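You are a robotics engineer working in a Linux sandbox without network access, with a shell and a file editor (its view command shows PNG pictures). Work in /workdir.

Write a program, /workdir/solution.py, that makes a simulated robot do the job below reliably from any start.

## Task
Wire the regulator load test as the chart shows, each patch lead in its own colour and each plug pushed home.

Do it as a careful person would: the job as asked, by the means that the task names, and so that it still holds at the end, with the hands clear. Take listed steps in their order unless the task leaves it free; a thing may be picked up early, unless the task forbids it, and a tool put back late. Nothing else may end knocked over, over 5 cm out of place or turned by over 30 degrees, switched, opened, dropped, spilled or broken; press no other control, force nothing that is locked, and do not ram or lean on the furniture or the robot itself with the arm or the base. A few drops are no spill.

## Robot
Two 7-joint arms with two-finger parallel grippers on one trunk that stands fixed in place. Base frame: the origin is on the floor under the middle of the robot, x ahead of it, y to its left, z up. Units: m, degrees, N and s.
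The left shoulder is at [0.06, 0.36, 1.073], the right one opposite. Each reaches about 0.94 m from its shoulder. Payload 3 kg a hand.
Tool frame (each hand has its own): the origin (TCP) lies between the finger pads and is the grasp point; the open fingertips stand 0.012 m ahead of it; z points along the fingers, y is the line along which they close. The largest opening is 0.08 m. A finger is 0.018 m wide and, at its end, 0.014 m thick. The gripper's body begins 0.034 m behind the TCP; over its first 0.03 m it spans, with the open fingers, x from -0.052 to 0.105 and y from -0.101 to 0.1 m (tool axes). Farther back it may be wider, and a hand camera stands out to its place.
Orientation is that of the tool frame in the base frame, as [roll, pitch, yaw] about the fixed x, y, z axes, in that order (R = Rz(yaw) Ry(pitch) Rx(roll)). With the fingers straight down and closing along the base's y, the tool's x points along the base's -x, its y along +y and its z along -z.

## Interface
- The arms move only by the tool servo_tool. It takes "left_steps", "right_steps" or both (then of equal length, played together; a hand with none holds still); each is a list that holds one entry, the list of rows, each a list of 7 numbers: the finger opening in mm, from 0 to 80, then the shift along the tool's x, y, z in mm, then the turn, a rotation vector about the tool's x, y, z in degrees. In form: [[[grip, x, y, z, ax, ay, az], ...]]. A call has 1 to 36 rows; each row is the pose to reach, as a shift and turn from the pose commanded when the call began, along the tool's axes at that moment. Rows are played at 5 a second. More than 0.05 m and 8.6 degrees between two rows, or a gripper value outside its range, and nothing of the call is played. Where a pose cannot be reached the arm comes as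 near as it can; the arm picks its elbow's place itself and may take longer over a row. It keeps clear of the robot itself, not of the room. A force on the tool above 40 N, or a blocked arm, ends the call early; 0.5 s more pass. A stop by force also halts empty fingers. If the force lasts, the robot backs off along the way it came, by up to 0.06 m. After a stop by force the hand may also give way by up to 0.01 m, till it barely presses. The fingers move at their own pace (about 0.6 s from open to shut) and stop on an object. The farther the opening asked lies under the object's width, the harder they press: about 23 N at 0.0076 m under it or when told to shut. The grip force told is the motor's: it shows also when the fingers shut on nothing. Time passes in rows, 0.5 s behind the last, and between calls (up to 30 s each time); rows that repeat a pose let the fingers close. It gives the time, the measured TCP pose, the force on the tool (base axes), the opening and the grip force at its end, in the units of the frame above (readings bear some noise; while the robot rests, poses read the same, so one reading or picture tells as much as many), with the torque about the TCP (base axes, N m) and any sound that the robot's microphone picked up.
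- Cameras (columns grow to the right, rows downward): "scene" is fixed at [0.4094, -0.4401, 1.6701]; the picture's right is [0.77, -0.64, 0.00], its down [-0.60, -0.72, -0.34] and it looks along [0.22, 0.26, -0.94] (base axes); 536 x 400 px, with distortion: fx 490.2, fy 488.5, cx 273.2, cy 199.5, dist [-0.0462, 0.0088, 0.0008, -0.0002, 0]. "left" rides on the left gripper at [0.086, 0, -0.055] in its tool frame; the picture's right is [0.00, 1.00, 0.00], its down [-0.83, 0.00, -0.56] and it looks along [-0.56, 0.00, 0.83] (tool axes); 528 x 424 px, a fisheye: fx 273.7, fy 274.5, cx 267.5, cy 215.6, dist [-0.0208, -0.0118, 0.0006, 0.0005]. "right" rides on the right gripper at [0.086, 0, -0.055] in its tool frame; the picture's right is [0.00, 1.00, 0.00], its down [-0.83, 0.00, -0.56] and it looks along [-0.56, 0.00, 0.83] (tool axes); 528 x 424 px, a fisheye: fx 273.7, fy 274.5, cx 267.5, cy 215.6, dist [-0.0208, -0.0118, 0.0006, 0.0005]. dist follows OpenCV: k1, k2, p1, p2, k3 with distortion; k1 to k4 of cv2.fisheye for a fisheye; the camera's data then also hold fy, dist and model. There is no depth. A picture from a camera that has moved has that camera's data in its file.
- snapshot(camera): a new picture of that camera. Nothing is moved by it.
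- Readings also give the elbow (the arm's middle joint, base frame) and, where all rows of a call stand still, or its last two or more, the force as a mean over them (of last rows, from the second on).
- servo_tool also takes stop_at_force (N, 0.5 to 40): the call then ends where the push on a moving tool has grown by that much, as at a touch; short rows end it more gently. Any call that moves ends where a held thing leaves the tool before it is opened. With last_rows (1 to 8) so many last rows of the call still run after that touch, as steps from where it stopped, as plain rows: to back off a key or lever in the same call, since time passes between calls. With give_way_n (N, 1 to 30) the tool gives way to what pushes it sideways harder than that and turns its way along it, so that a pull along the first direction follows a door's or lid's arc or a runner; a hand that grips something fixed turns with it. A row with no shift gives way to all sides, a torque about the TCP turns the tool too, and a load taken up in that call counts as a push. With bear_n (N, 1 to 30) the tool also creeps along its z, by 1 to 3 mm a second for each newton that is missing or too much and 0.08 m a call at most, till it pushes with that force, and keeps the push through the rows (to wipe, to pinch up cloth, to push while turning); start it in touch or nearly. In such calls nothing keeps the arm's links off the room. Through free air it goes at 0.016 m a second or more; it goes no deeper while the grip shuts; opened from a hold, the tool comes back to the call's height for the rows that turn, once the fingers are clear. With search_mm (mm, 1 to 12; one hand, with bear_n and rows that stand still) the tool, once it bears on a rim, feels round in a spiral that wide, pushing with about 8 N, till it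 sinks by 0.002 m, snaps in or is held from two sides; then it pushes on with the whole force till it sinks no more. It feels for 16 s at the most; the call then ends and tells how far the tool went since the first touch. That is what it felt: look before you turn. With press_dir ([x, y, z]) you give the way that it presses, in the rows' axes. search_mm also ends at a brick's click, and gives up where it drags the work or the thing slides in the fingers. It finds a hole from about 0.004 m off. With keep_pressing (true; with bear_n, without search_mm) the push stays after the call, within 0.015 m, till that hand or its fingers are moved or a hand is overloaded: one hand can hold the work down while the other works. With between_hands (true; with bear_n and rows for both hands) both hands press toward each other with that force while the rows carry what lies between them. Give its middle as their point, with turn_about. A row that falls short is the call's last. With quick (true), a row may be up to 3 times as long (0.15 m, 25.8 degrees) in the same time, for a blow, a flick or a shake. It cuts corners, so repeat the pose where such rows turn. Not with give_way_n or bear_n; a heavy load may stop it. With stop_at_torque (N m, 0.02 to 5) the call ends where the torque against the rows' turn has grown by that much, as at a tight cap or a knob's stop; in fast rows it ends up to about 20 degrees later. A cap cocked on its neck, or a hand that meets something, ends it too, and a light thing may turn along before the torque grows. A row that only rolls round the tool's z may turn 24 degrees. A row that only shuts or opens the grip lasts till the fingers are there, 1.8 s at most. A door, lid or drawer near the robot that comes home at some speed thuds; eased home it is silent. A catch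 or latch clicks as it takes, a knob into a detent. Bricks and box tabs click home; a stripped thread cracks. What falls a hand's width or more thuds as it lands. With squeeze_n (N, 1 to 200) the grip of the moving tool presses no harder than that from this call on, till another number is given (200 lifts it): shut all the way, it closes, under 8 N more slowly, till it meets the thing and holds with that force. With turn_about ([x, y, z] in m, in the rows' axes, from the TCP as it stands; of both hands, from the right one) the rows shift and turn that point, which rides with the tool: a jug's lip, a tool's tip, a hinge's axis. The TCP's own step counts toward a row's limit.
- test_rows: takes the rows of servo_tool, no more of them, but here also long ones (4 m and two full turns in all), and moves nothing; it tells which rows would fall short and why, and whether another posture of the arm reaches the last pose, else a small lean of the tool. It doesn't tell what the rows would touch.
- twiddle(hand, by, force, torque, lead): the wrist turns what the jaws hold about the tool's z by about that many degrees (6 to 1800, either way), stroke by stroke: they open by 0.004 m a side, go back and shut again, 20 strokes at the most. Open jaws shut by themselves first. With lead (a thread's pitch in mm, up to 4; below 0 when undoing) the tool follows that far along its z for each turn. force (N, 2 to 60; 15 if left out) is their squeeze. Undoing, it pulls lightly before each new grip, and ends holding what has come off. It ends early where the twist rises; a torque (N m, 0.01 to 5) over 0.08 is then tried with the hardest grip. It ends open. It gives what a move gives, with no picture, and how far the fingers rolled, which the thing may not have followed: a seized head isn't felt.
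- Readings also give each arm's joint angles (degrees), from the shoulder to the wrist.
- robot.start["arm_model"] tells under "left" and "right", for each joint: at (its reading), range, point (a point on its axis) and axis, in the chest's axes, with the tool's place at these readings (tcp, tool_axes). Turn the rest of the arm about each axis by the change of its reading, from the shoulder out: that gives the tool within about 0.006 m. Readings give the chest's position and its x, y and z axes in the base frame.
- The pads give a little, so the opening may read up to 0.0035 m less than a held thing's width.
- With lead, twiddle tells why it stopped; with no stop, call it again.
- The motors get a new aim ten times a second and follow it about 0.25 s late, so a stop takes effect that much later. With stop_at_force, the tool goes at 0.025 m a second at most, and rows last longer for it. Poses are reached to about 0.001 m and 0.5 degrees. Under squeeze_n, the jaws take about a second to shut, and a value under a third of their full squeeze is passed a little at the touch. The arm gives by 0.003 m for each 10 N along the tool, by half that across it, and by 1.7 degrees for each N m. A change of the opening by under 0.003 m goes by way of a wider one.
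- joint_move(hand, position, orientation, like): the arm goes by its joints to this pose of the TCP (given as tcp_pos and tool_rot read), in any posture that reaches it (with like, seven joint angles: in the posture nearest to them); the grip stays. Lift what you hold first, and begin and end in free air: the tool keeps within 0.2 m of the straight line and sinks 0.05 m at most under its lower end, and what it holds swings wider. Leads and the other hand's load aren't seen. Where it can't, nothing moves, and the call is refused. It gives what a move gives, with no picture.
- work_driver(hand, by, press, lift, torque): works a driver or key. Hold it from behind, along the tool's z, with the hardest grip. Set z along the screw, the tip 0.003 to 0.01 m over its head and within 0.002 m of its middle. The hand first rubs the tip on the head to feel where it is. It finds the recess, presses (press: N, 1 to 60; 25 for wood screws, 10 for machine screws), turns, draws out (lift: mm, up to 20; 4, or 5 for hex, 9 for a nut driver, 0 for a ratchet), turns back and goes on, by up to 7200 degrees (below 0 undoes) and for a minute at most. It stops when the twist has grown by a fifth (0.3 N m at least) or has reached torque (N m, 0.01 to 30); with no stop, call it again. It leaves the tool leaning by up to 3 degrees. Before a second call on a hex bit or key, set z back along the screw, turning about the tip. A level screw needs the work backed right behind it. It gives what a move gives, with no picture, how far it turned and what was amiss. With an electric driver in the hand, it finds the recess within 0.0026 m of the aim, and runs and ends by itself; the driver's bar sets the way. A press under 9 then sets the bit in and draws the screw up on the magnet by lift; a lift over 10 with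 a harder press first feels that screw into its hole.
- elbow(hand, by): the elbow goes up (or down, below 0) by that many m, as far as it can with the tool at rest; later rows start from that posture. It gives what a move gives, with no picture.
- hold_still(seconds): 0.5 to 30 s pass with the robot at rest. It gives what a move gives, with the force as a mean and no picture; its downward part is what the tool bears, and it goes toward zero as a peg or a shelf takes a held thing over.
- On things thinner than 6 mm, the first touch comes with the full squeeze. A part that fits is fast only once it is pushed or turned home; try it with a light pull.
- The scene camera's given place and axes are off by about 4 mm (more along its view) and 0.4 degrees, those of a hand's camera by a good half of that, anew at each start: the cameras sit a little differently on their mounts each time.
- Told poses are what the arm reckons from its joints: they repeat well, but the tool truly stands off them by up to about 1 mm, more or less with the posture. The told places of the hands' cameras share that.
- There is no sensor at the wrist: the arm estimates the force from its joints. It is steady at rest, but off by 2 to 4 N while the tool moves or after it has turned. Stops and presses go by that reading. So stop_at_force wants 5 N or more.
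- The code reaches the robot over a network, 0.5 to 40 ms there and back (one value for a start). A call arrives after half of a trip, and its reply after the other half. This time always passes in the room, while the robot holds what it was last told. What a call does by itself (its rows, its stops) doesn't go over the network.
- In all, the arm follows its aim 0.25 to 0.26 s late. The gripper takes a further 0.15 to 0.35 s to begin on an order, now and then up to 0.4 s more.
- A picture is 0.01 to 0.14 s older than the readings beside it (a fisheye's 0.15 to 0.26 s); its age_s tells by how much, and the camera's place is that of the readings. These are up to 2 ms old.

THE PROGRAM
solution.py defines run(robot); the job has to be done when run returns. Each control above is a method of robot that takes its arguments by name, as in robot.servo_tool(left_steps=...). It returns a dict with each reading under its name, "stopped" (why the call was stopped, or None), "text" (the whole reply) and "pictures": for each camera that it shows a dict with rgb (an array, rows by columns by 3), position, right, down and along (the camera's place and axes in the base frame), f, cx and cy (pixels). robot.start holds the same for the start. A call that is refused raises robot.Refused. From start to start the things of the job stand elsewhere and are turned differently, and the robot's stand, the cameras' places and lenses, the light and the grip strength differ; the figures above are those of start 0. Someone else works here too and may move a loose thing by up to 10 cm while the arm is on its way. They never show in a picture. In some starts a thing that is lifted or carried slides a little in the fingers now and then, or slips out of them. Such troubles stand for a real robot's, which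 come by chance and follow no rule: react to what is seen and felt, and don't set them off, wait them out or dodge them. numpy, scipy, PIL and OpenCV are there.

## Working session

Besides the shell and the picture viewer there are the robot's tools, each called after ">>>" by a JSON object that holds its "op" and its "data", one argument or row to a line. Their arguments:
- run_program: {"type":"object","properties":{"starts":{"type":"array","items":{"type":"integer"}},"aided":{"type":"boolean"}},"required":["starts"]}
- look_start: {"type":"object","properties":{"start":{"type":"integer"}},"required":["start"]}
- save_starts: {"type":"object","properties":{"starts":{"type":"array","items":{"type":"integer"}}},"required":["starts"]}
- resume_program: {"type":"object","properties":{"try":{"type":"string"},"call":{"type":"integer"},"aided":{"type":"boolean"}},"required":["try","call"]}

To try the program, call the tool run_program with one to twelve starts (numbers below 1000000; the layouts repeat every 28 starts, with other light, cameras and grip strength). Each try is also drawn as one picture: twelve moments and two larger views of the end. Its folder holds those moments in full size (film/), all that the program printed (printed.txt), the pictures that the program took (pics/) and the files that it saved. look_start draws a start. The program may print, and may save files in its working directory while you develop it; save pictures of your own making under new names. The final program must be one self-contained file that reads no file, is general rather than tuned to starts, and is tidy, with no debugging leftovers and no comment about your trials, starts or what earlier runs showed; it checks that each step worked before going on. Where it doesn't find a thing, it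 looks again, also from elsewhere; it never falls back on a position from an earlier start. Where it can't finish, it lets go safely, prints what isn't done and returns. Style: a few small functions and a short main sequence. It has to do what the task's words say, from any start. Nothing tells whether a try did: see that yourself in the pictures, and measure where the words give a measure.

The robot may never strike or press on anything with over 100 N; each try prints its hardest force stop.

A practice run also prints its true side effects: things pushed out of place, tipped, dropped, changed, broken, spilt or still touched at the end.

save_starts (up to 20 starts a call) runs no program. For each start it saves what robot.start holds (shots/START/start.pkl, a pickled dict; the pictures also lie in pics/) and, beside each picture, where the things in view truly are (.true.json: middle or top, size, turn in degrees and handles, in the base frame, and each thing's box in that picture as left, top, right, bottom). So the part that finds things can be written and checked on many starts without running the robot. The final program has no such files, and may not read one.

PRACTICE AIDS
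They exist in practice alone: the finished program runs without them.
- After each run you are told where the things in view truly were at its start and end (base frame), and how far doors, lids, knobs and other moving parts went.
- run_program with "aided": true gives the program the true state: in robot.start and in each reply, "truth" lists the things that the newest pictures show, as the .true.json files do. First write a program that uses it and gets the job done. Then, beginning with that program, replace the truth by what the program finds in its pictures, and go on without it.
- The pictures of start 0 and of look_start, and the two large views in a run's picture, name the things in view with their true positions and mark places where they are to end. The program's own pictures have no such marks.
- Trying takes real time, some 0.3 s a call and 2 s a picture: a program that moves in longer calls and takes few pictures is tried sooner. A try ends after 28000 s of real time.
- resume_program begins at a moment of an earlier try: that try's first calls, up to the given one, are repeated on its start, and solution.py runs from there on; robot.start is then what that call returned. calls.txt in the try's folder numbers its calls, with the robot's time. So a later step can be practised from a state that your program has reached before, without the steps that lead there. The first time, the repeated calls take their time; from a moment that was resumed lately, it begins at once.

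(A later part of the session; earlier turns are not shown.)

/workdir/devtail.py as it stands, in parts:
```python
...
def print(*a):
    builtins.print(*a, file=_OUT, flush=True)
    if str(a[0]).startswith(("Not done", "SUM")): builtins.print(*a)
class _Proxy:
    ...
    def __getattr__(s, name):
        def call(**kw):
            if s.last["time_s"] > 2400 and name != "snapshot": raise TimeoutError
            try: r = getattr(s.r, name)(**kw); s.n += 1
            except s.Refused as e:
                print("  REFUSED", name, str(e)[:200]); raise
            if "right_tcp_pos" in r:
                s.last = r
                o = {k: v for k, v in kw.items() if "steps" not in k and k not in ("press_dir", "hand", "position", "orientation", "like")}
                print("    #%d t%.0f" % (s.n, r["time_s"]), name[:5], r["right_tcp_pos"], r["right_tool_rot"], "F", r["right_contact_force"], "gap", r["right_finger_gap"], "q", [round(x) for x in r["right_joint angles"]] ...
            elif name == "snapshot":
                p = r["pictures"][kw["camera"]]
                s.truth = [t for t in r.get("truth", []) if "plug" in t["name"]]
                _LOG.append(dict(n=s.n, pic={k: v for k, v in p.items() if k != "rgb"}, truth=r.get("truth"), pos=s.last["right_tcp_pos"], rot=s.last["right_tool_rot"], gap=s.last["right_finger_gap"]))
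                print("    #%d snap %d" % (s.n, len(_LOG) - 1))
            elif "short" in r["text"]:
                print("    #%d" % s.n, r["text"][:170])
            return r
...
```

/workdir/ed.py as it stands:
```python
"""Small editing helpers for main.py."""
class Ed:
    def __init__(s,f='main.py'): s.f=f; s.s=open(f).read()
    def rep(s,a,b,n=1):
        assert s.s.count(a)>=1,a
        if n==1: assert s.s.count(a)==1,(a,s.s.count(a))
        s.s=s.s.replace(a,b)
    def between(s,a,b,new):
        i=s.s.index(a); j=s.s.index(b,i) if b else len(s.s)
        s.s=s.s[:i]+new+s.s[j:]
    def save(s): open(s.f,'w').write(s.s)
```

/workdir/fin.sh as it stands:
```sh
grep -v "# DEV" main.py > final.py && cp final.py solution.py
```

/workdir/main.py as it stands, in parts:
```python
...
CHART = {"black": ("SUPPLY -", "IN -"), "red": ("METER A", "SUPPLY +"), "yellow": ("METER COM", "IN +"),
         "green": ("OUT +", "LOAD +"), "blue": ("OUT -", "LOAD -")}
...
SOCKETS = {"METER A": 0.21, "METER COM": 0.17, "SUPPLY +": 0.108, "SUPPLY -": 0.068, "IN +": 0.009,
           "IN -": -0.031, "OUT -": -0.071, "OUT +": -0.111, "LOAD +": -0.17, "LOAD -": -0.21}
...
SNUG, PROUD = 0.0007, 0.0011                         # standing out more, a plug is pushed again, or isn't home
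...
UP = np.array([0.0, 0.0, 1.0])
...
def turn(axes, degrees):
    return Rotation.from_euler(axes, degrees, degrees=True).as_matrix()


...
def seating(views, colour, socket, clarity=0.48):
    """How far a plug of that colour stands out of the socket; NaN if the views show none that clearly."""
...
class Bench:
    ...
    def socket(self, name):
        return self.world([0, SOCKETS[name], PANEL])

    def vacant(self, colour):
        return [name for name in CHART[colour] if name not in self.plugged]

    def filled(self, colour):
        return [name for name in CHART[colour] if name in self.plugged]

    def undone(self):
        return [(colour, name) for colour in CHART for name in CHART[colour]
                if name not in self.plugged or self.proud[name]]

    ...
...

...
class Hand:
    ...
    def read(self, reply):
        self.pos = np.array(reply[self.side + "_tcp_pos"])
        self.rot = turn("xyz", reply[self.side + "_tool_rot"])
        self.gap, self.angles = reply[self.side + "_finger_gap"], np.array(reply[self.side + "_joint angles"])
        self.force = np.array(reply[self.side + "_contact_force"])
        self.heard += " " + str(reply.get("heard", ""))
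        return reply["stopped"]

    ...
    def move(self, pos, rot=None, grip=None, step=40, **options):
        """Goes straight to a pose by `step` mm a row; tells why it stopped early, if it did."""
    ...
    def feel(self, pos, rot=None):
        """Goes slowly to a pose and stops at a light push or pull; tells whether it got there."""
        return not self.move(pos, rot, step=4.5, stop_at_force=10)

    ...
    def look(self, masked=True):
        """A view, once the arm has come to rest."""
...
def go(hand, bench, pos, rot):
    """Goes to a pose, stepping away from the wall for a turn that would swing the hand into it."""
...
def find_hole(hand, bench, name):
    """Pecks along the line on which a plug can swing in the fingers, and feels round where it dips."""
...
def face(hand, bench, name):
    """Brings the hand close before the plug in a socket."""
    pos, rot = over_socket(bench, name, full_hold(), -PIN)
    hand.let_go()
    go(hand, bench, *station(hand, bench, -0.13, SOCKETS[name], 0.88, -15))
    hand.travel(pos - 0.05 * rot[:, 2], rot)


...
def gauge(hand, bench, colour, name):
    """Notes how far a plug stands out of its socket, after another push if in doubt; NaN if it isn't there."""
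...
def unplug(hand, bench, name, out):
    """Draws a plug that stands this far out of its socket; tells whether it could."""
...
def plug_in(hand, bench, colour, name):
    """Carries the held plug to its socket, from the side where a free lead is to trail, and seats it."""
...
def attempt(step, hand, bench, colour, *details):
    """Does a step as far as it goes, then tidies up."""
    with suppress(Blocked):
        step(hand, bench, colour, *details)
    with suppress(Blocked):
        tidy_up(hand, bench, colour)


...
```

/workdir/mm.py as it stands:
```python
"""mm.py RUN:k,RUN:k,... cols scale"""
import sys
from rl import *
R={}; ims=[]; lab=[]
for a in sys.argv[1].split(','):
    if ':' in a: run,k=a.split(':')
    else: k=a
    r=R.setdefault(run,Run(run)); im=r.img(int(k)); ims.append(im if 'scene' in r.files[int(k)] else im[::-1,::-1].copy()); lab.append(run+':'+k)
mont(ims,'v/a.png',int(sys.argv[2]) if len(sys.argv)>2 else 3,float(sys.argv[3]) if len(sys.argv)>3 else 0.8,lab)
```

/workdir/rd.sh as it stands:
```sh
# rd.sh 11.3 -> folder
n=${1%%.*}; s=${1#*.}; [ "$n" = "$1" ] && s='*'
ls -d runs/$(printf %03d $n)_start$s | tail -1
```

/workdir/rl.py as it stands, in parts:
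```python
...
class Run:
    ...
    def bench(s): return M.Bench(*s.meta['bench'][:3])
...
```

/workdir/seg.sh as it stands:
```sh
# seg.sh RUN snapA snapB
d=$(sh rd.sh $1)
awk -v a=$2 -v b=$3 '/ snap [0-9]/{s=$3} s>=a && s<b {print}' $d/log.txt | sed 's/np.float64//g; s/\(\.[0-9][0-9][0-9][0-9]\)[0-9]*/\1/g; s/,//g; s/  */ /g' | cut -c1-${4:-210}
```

View /workdir/v/a.png

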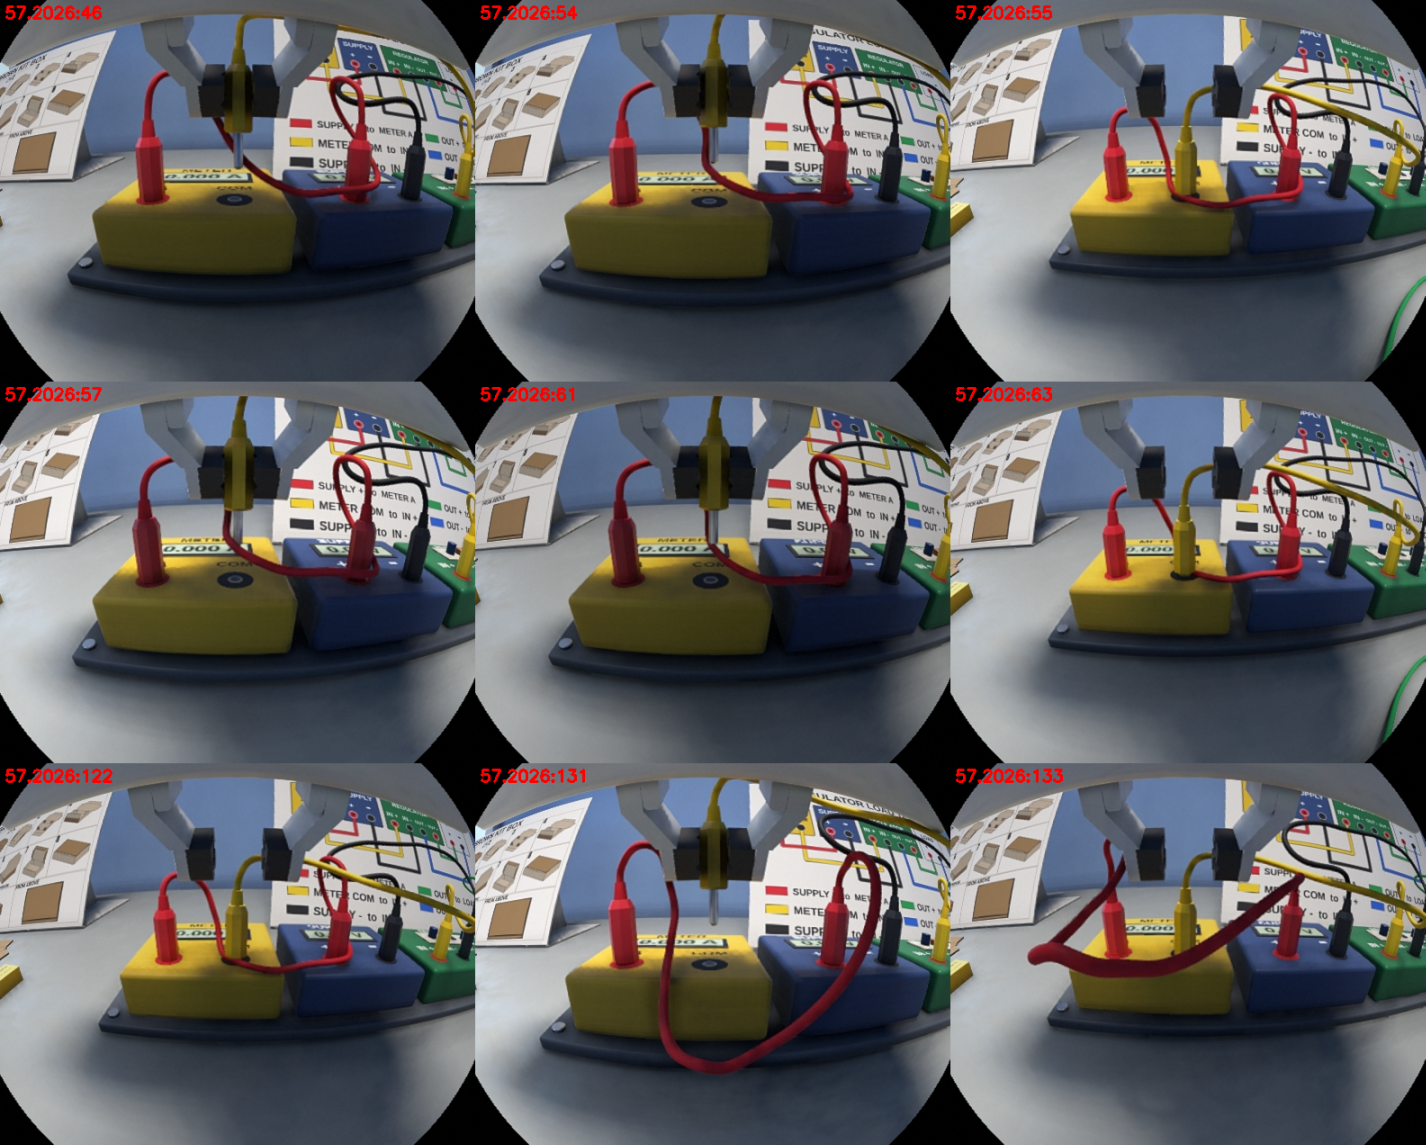

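```bash
cd /workdir && cmp main.py main_v13.py && cat > p9.py <<'E'
from ed import Ed
e=Ed()
e.between('''# The pin's ways (mm back''','''Plug = namedtuple''','''# The pin's ways (mm back, left and up) for clearing a socket: from its middle, from the front, and from
# behind over the rig's edge.
STROKES = ([(0, 0, 0), (0, 9, 0), (0, -9, 0), (0, 0, 0), (16, 0, 0), (-25, 0, 0)], [(-28, 0, 0), (18, 0, 0)],
           [(18, 0, 0), (-32, 0, 0), (-42, 0, -10), (-70, 0, -12), (-55, 0, 17), (-20, 0, 10)])

''')
e.rep('''    for point in [(*stroke[0], 17)] + [(*point, 0) for point in stroke] + [(0, 0, 1)]:''','''    for point in [(*stroke[0][:2], 17), *stroke, (0, 0, 1)]:''')
e.rep('''        self.last_seen, self.proud = dict.fromkeys(CHART, self.origin), dict.fromkeys(SOCKETS, False)
''','''        self.last_seen, self.proud, self.readings = dict.fromkeys(CHART, self.origin), dict.fromkeys(SOCKETS, False), {}
''')
e.rep('''    def within(self, points, rig):''','''    def standing(self, views, colour, name, **options):
        """How far a plug stands out of its socket, less the camera's own error, which is what most plugs read."""
        self.readings[name] = seating(views, colour, self.socket(name), **options)
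        return self.readings[name] - np.clip(np.nanmedian([0, 0, *self.readings.values()]), -0.0005, 0.0006)

    def within(self, points, rig):''')
e.rep('''    out = seating([hand.look()], colour, bench.socket(name))''','''    out = bench.standing([hand.look()], colour, name)''')
e.rep('''seating([hand.look()], colour, bench.socket(name), clarity=0.6)''','''bench.standing([hand.look()], colour, name, clarity=0.6)''')
e.rep('''not seating(views, colour, bench.socket(name)) <= SNUG''','''not bench.standing(views, colour, name) <= SNUG''')
e.rep('''    go(hand, bench, pos + 0.025 * UP, rot)
    hand.feel(pos, rot)''','''    go(hand, bench, pos + 0.025 * UP, rot)
    hand.move(pos, rot, step=2.5, stop_at_force=10)''')
e.save()
E
python3 p9.py && python3 -c "import main" && awk 'length>120 && !/# DEV/' main.py; cat > e13.py <<'E'
def experiment(robot, hand, bench, info):
    global STROKES
    STROKES = (STROKES[2],) + STROKES
    hand.held = info["held"]
    attempt(seat, hand, bench, "yellow", "METER COM")
    print("==", "yellow", sorted(bench.plugged), not bench.proud["METER COM"])
E
python3 mkx.py e13.py 57.2026:57
```

```text
057_start2026 call 651
```

>>> {"op": "resume_program", "data": {
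  "try": "057_start2026",
  "call": 651
}}

```text
start 2026: the program ran to its end; ended at 1163 s after 283 calls; force stops 0; side effects: none; picture: runs/058_start2026/film.png
truly, at the start (base frame, m): yellow patch lead middle [0.646, -0.041, 0.753]; yellow patch plug middle [0.568, 0.018, 0.756], turned -114.0 degrees; yellow patch plug middle [0.55, -0.023, 0.756], turned -114.0 degrees; green patch lead middle [0.693, -0.142, 0.755]; green patch plug middle [0.629, -0.068, 0.756], turned -113.0 degrees; green patch plug middle [0.612, -0.107, 0.756], turned -114.0 degrees; black patch lead middle [0.702, -0.184, 0.754]; black patch plug middle [0.636, -0.16, 0.756], turned -102.0 degrees; black patch plug middle [0.627, -0.203, 0.756], turned -102.0 degrees; red patch lead middle [0.699, -0.29, 0.753]; red patch plug middle [0.632, -0.274, 0.756], turned -109.0 degrees; red patch plug middle [0.618, -0.315, 0.756], turned -109.0 degrees; blue patch lead middle [0.692, -0.465, 0.774]; blue patch plug middle [0.682, -0.445, 0.756], turned -127.0 degrees; blue patch plug middle [0.655, -0.48, 0.756], turned -127.0 degrees; logic analyser middle [0.64, 0.23, 0.758], turned 7.0 degrees
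truly, at the end (base frame, m): yellow patch lead middle [0.748, -0.109, 0.837]; yellow patch plug middle [0.764, -0.01, 0.801], turned 1.0 degrees; yellow patch plug middle [0.764, -0.171, 0.799], turned -91.0 degrees; green patch lead middle [0.666, -0.169, 0.753]; green patch plug middle [0.631, -0.075, 0.756], turned -136.0 degrees; green patch plug middle [0.61, -0.104, 0.756], turned -140.0 degrees; black patch lead middle [0.784, -0.141, 0.855]; black patch plug middle [0.764, -0.112, 0.799], turned -55.0 degrees; black patch plug middle [0.764, -0.211, 0.799], turned -90.0 degrees; red patch lead middle [0.771, -0.04, 0.814]; red patch plug middle [0.764, 0.03, 0.799], turned 93.0 degrees; red patch plug middle [0.764, -0.072, 0.799], turned -89.0 degrees; blue patch lead middle [0.691, -0.465, 0.774]; blue patch plug middle [0.682, -0.445, 0.756], turned -127.0 degrees; blue patch plug middle [0.655, -0.48, 0.756], turned -127.0 degrees; logic analyser middle [0.64, 0.23, 0.758], turned 7.0 degrees
truly, parts that move: brown kit box inner wall turns from 90 (shut) to 0 (open) degrees: 0 at the start, 0 to 0 on the way, 0 at the end
SUM 57.2026:57
SUM z [] 0
SUM cpu 3 calls 283 pics 15 yel-
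```

```bash
cd /workdir && W=900 python3 at.py 58.2026 all | sed 's#/-/#/#g'; ls runs/058_start2026/pics | wc -l
```

```text
--- 58.2026
0 - [0-12] yel H.55(-0.5)/.56(-0.7) pk0.5,5.9 push9:13.0:22 push9:12.6:23 H.56(0.9)/.58(-8.7) pk0.1,0.3,0.2,4.4 sea9.4 str-5.2 push10:13.5:21 push8:9.6:22S yel:.84/2.9 push8:12.4:22 yel:.87/3.6 POP H.56(-1.9)/.56(0.1) pk7.0 push9:13.3:21S push6:15.4:18S yel:.87/2.9 push9:15.2:23 yel:.88/3.7 POP H.56(-1.3)/.57(3.9) pk0.3,-1.0 sea8.3 push10:13.5:21 push8:12.7:22S yel:.86/2.7 push7:14.4:21 yel:.87/2.7 POP H.56(-0.4)/.55(4.4) pk6.5 push8:13.7:18S push6:12.3:19S yel:.86/2.5 push7:14.5:21 yel:.89/2.6
1 - [13-14] end 
32
```

```bash
cd /workdir && python3 mm.py 58.2026:1,2,4,5,8,11 3 0.9; sh seg.sh 58.2026 1 2 120 | head -13
```

```text
 #36 snap 1
 held fit [(0.564 [0.9 0.0 -0.0 -1.3]) (0.588 [1.2 0.5 -8.7 -1.3])]
 #37 t880 servo [0.7797 -0.0113 0.8422] [179.7 23.4 -179.7] F [-0.8 1.4 0.9] gap 0.0116 q [35 54 -11 79 -4 28 33] {'stop
 #38 t882 servo [0.781 -0.0097 0.8264] [-179.9 23.8 -180.0] F [0.0 -1.6 4.4] gap 0.0116 q [36 56 -12 77 -4 27 35] {'stop
 #39 t885 servo [0.7305 -0.0101 0.8239] [-179.6 22.8 -180.0] F [-0.4 0.8 -0.2] gap 0.0116 q [40 49 -14 91 -6 22 38] {'st
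 #40 t886 servo [0.7212 -0.0096 0.8141] [179.7 23.1 179.8] F [-0.1 0.7 0.0] gap 0.0116 q [41 49 -14 93 -6 19 38] {'stop_
 #41 t888 servo [0.6924 -0.0107 0.812] [-179.8 23.2 179.9] F [-0.3 -1.2 0.1] gap 0.0116 q [44 46 -16 100 -7 16 41] {'sto
 #42 t890 servo [0.7072 -0.0105 0.8405] [179.9 23.7 179.8] F [-0.1 0.6 -0.4] gap 0.0116 q [43 44 -16 98 -7 19 40] {'stop
 #43 t892 servo [0.7425 -0.0096 0.8344] [179.8 23.4 -180.0] F [1.4 -1.8 -0.8] gap 0.0116 q [39 49 -13 89 -5 22 36] {'sto
 #44 t894 servo [0.7621 -0.0109 0.8243] [179.9 23.0 -179.9] F [-0.2 0.4 0.2] gap 0.0116 q [37 53 -12 83 -5 25 35] {'stop
 #45 t895 servo [0.7622 -0.0108 0.8234] [180.0 23.0 -179.9] F [-0.5 0.0 1.3] gap 0.0116 q [37 53 -12 83 -5 25 35] {'stop
 #46 t896 servo [0.7622 -0.0106 0.8273] [180.0 23.0 -179.9] F [0.1 0.8 0.5] gap 0.0116 q [37 53 -12 83 -5 25 35] 
 #47 t897 servo [0.7649 -0.0106 0.8287] [180.0 22.9 -179.9] F [-0.4 0.8 0.6] gap 0.0116 q [37 53 -12 82 -5 26 35] 
```

View /workdir/v/a.png

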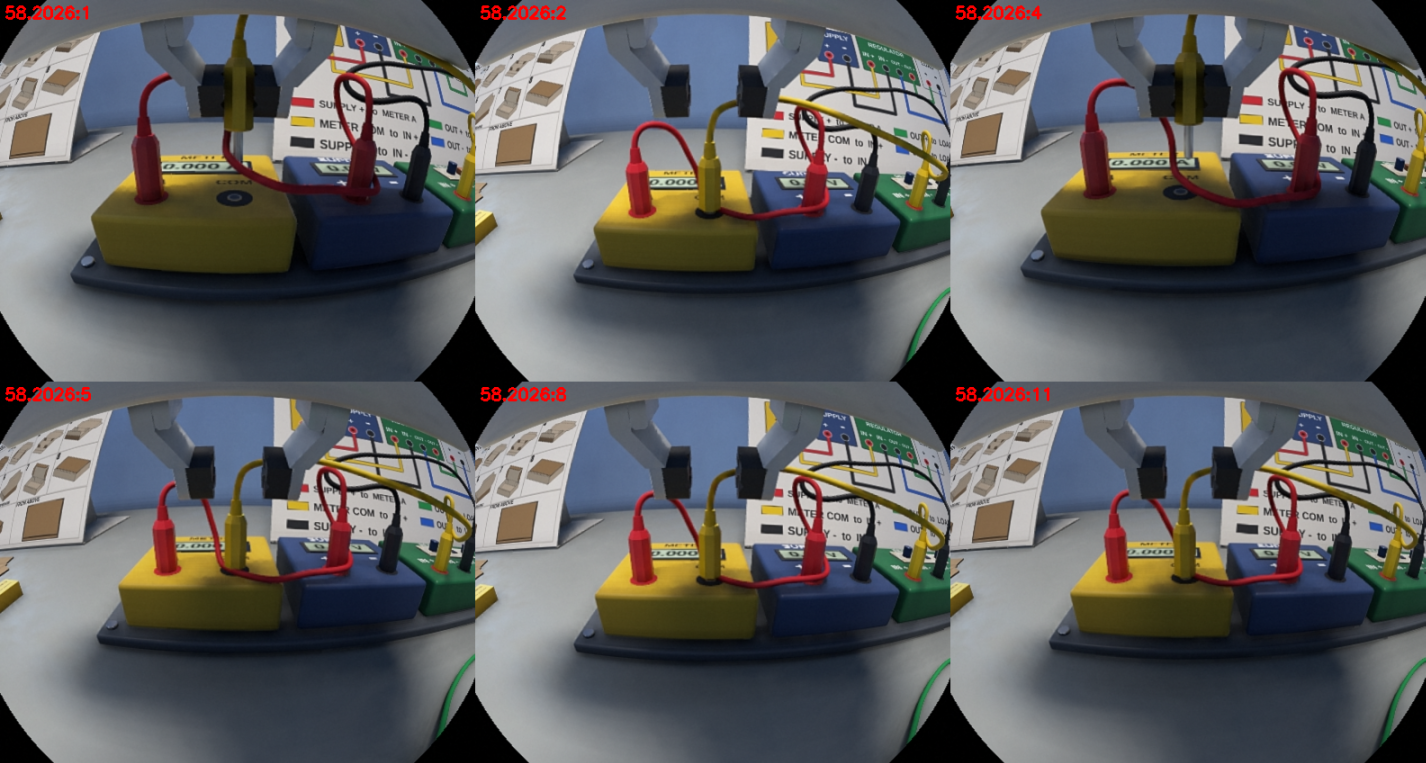

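```bash
cd /workdir && grep -c "def standing" main.py && ! grep -q make_room main.py && cat > p10.py <<'E'
from ed import Ed
e=Ed()
e.between('''# The pin's ways (mm back''','''Plug = namedtuple''','''# The pin's ways (mm back and left) for clearing a socket: from its middle, from the front, from behind.
STROKES = ([(0, 0), (0, 9), (0, -9), (0, 0), (16, 0), (-25, 0)], [(-28, 0), (18, 0)], [(18, 0), (-25, 0)])

''')
e.rep('''    for point in [(*stroke[0][:2], 17), *stroke, (0, 0, 1)]:''','''    for point in [(*stroke[0], 17)] + [(*point, 0) for point in stroke] + [(0, 0, 1)]:''')
e.rep('''        self.last_seen, self.proud, self.readings = dict.fromkeys(CHART, self.origin), dict.fromkeys(SOCKETS, False), {}
''','''        self.last_seen, self.proud = dict.fromkeys(CHART, self.origin), dict.fromkeys(SOCKETS, False)
        self.readings, self.insertions = {}, Counter()
''')
e.rep('''        between = np.mean([SOCKETS[end] for end in CHART[colour]])
''','')
e.rep('''500 * abs(y - between))''','''500 * abs(y - midway(colour)))''')
e.rep('''def lean(held):''','''def midway(colour):
    """The place along the row between a lead's two sockets."""
    return np.mean([SOCKETS[name] for name in CHART[colour]])


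def lean(held):''')
e.rep('''    hand.heard = ""
    if find_hole(''','''    hand.heard = ""
    bench.insertions[name] += 1
    if find_hole(''')
e.between('''def start_over(hand, bench, colour):''','''def tidy_up''','''def take_out(hand, bench, colour, name):
    """Goes to a socket and draws its plug; tells whether it could."""
    face(hand, bench, name)
    out = gauge(hand, bench, colour, name)
    return name in bench.plugged and unplug(hand, bench, name, out)


def start_over(hand, bench, colour):
    """Moves a lead's one seated plug to its other socket, which lays the loose end elsewhere."""
    for name, other in zip(bench.filled(colour), bench.vacant(colour)):
        if take_out(hand, bench, colour, name):
            plug_in(hand, bench, colour, other)


''')
e.between('''def wire(hand, bench):''','''        tries[colour] += 1''','''def make_room(hand, bench, colour, name):
    """Lays a plug that won't go home on the table, then one end of the lead that sags there; gives that lead."""
    other = min((lead for lead in CHART if lead != colour), key=lambda lead: abs(midway(lead) - SOCKETS[name]))
    bench.insertions[name] = 0
    for lead, socket in ((colour, name), (other, CHART[other][1])):
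        if socket in bench.plugged:
            attempt(take_out, hand, bench, lead, socket)
            print("== room", sorted(bench.plugged), False)  # DEV
    return other


def wire(hand, bench):
    """Works through the leads; one that keeps failing or is in the way waits till the others have had their turn."""
    in_way = [make_room(hand, bench, colour, name) for colour, name in bench.undone() if bench.insertions[name] > 6]
    tries = Counter()
    while todo := [colour for colour in CHART if bench.vacant(colour) and tries[colour] < 12]:
        colour = min(todo, key=lambda lead: (tries[lead] // 7, lead in in_way))
''')
e.rep('''    for _ in range(3):
        wire(hand, bench)''','''    for _ in range(4):
        wire(hand, bench)''')
e.save()
E
python3 p10.py && python3 -c "import main" && awk 'length>120 && !/# DEV/' main.py; sed -i 's/> 2400 and/> 6000 and/' devtail.py; cat > e13.py <<'E'
def experiment(robot, hand, bench, info):
    hand.held = info["held"]
    attempt(seat, hand, bench, "yellow", "METER COM")
    print("==", "yellow", sorted(bench.plugged), not bench.proud["METER COM"])
    bench.insertions["METER COM"] = 9
    del CHART["green"], CHART["blue"]
    wire(hand, bench)
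E
python3 mkx.py e13.py 57.2026:57
```

```text
1
057_start2026 call 651
```

>>> {"op": "resume_program", "data": {
  "try": "057_start2026",
  "call": 651
}}

```text
start 2026: the program ran to its end; ended at 1490 s after 470 calls; force stops 1, the hardest at 40 N; side effects: none; picture: runs/059_start2026/film.png
truly, at the start (base frame, m): yellow patch lead middle [0.646, -0.041, 0.753]; yellow patch plug middle [0.568, 0.018, 0.756], turned -114.0 degrees; yellow patch plug middle [0.55, -0.023, 0.756], turned -114.0 degrees; green patch lead middle [0.693, -0.142, 0.755]; green patch plug middle [0.629, -0.068, 0.756], turned -113.0 degrees; green patch plug middle [0.612, -0.107, 0.756], turned -114.0 degrees; black patch lead middle [0.702, -0.184, 0.754]; black patch plug middle [0.636, -0.16, 0.756], turned -102.0 degrees; black patch plug middle [0.627, -0.203, 0.756], turned -102.0 degrees; red patch lead middle [0.699, -0.29, 0.753]; red patch plug middle [0.632, -0.274, 0.756], turned -109.0 degrees; red patch plug middle [0.618, -0.315, 0.756], turned -109.0 degrees; blue patch lead middle [0.692, -0.465, 0.774]; blue patch plug middle [0.682, -0.445, 0.756], turned -127.0 degrees; blue patch plug middle [0.655, -0.48, 0.756], turned -127.0 degrees; logic analyser middle [0.64, 0.23, 0.758], turned 7.0 degrees
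truly, at the end (base frame, m): yellow patch lead middle [0.762, -0.096, 0.829]; yellow patch plug middle [0.764, -0.01, 0.799], turned -46.0 degrees; yellow patch plug middle [0.764, -0.171, 0.799], turned -91.0 degrees; green patch lead middle [0.668, -0.166, 0.753]; green patch plug middle [0.633, -0.074, 0.756], turned -132.0 degrees; green patch plug middle [0.609, -0.102, 0.756], turned -139.0 degrees; black patch lead middle [0.786, -0.149, 0.865]; black patch plug middle [0.764, -0.112, 0.799], turned -55.0 degrees; black patch plug middle [0.764, -0.211, 0.799], turned -90.0 degrees; red patch lead middle [0.755, -0.049, 0.851]; red patch plug middle [0.764, 0.03, 0.8], turned 76.0 degrees; red patch plug middle [0.764, -0.072, 0.799], turned -90.0 degrees; blue patch lead middle [0.691, -0.465, 0.774]; blue patch plug middle [0.682, -0.445, 0.756], turned -127.0 degrees; blue patch plug middle [0.655, -0.48, 0.756], turned -127.0 degrees; logic analyser middle [0.64, 0.23, 0.758], turned 7.0 degrees
truly, parts that move: brown kit box inner wall turns from 90 (shut) to 0 (open) degrees: 0 at the start, 0 to 0 on the way, 0 at the end
SUM 57.2026:57
SUM z [] 0
SUM cpu 23 calls 470 pics 43 yel- roo- yel- yel- yel- yel+ red+
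```

```bash
cd /workdir && W=420 python3 at.py 59.2026 all | sed 's#/-/#/#g'
```

```text
--- 59.2026
0 - [0-10] yel H.55(-0.4)/.56(-0.5) pk-0.4,0.9 sea9.7 push8:13.4:22 push8:12.7:23 H.58(0.7)/.58(-4.2) pk-1.0,0.0 sea9.2 push8:13.2:21 push7:12.8:20S yel:.86/3.1 push9:13.1:22 yel:.84/2.8 POP H.56(-0.1)/.56(-1.8) pk5.7 push9:13.7:20S push6:12.3:20S yel:.86/2.7 push10:13.5:23 yel:.85/2.7 POP H.63(0.9)/.62(-1.7) pk5.2 push8:14.5:18S yel:.84/2.3 push10:13.6:24 yel:.87/2.7 POP H.56(-0.4)/.56(5.4) pk5.8 push9:13.1:
1 - [11-16] roo red:.87/0.5 POP BLOCKED:get_clear>go>go_straight CAUGHT[-0.14,0.11,0.92,-10.0] BLOCKED:get_clear>go>go_straight CAUGHT[-0.16,0.11,0.83,30.0] BLOCKED:get_clear>go>go_straight CAUGHT[-0.14,0.11,0.92,-10.0] BLOCKED:get_clear>go>go_straight CAUGHT[-0.14,0.11,0.92,-10.0] BLOCKED:get_clear>go>go_straight CAUGHT[-0.14,0.11,0.92,-10.0]
2 - [17-20] yel R(-147,134,757;34,4) G1.5/g18/l56/t30 C.77 G0.6/g18/l60/t30
3 - [21-24] yel R(-147,135,757;33,-1) G1.8/g18/l61/t30 C.77 G1.3/g18/l70/t20
4 - [25-28] yel R(-147,134,756;34,3) G2.1/g17/l47/t40 C.77 G1.5/g17/l50/t40 THIN11 lay
5 + [29-34] yel R(-175,39,756;31,2) G0.1/g22/l48/t40 C.77 G-0.6/g22/l40/t50 STOP#383:the_force_on_the_tool_passe H.53(-1.2)/.47(1.5) pk6.7 push7:15.2:18S yel:.9/0.9
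6 + [35-40] red R(-35,107,776;10,49) G0.9/g22/l51/t-10 C.76 G-0.1/g22/l70/t-30 lay H.58(3.5)/.52(4.0) pk6.3 push9:15.3:21S red:.92/0.6
7 - [41-42] end 
```

```bash
cd /workdir && grep -B2 -A1 "#383 " runs/059_start2026/log.txt | sed 's/, / /g' | cut -c1-260; cp main.py main_v14.py && sh fin.sh && python3 - <<'E'
import ast,re,collections
s=open('solution.py').read(); t=ast.parse(s)
names=[n.name for n in ast.walk(t) if isinstance(n,(ast.FunctionDef,ast.ClassDef))]
names+=[x.id for n in t.body if isinstance(n,ast.Assign) for x in ast.walk(n) if isinstance(x,ast.Name) and isinstance(x.ctx,ast.Store)]
print('unused',[n for n in names if len(re.findall(r'\b%s\b'%n,s))<2])
print('long',[l for l in s.split('\n') if len(l)>120]); print([l.strip() for l in s.split('\n') if re.search(r'print\(|open\(|truth|DEV',l)]); print(len(s.split('\n')))
import solution
E
python3 -m pyflakes solution.py 2>&1 | head
```

```text
  grasp cost -0.60 [ 0.5935 -0.1399  0.7646] gap 22 lean 40 tilt 50
    #382 t1362 servo [0.5936 -0.14 0.78] [-180.0 -50.2 -149.1] F [0.8 1.4 -0.4] gap 0.0223 q [22 63 3 63 -7 104 -4] {'stop_at_force': 12}   
    #383 t1364 servo [0.595 -0.14 0.7677] [179.9 -49.2 -149.2] F [-0.5 -0.5 -0.1] gap 0.0223 q [22 64 3 63 -7 102 -4] {'stop_at_force': 8}  stopped in row 7 (right hand): the force on the tool passed its limit at 40 N (the readings are from after the stop); th
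    #384 t1365 servo [0.5949 -0.1407 0.7658] [-180.0 -49.7 -149.2] F [-0.3 -2.5 5.1] gap 0.0223 q [22 65 3 62 -7 103 -4] {'stop_at_force': 14}   
unused ['run']
long []
['print("Not done: the test rig wasn\'t found.")', 'print(f"Not done: the {colour} lead isn\'t home in {name}.")']
1353
python3.13: No module named pyflakes
```

```bash
cd /workdir && python3 - <<'E'
import dis,builtins,solution,types
def walk(c):
    yield c
    for k in c.co_consts:
        if isinstance(k,types.CodeType): yield from walk(k)
code=compile(open('solution.py').read(),'s','exec')
print('undefined',{i.argval for c in walk(code) for i in dis.get_instructions(c) if i.opname=='LOAD_GLOBAL' and not hasattr(solution,i.argval) and not hasattr(builtins,i.argval)})
E
md5sum solution.py final.py
```

```text
undefined set()
31873c35bfca63a3043b9fab50ec4b5f  solution.py
31873c35bfca63a3043b9fab50ec4b5f  final.py
```

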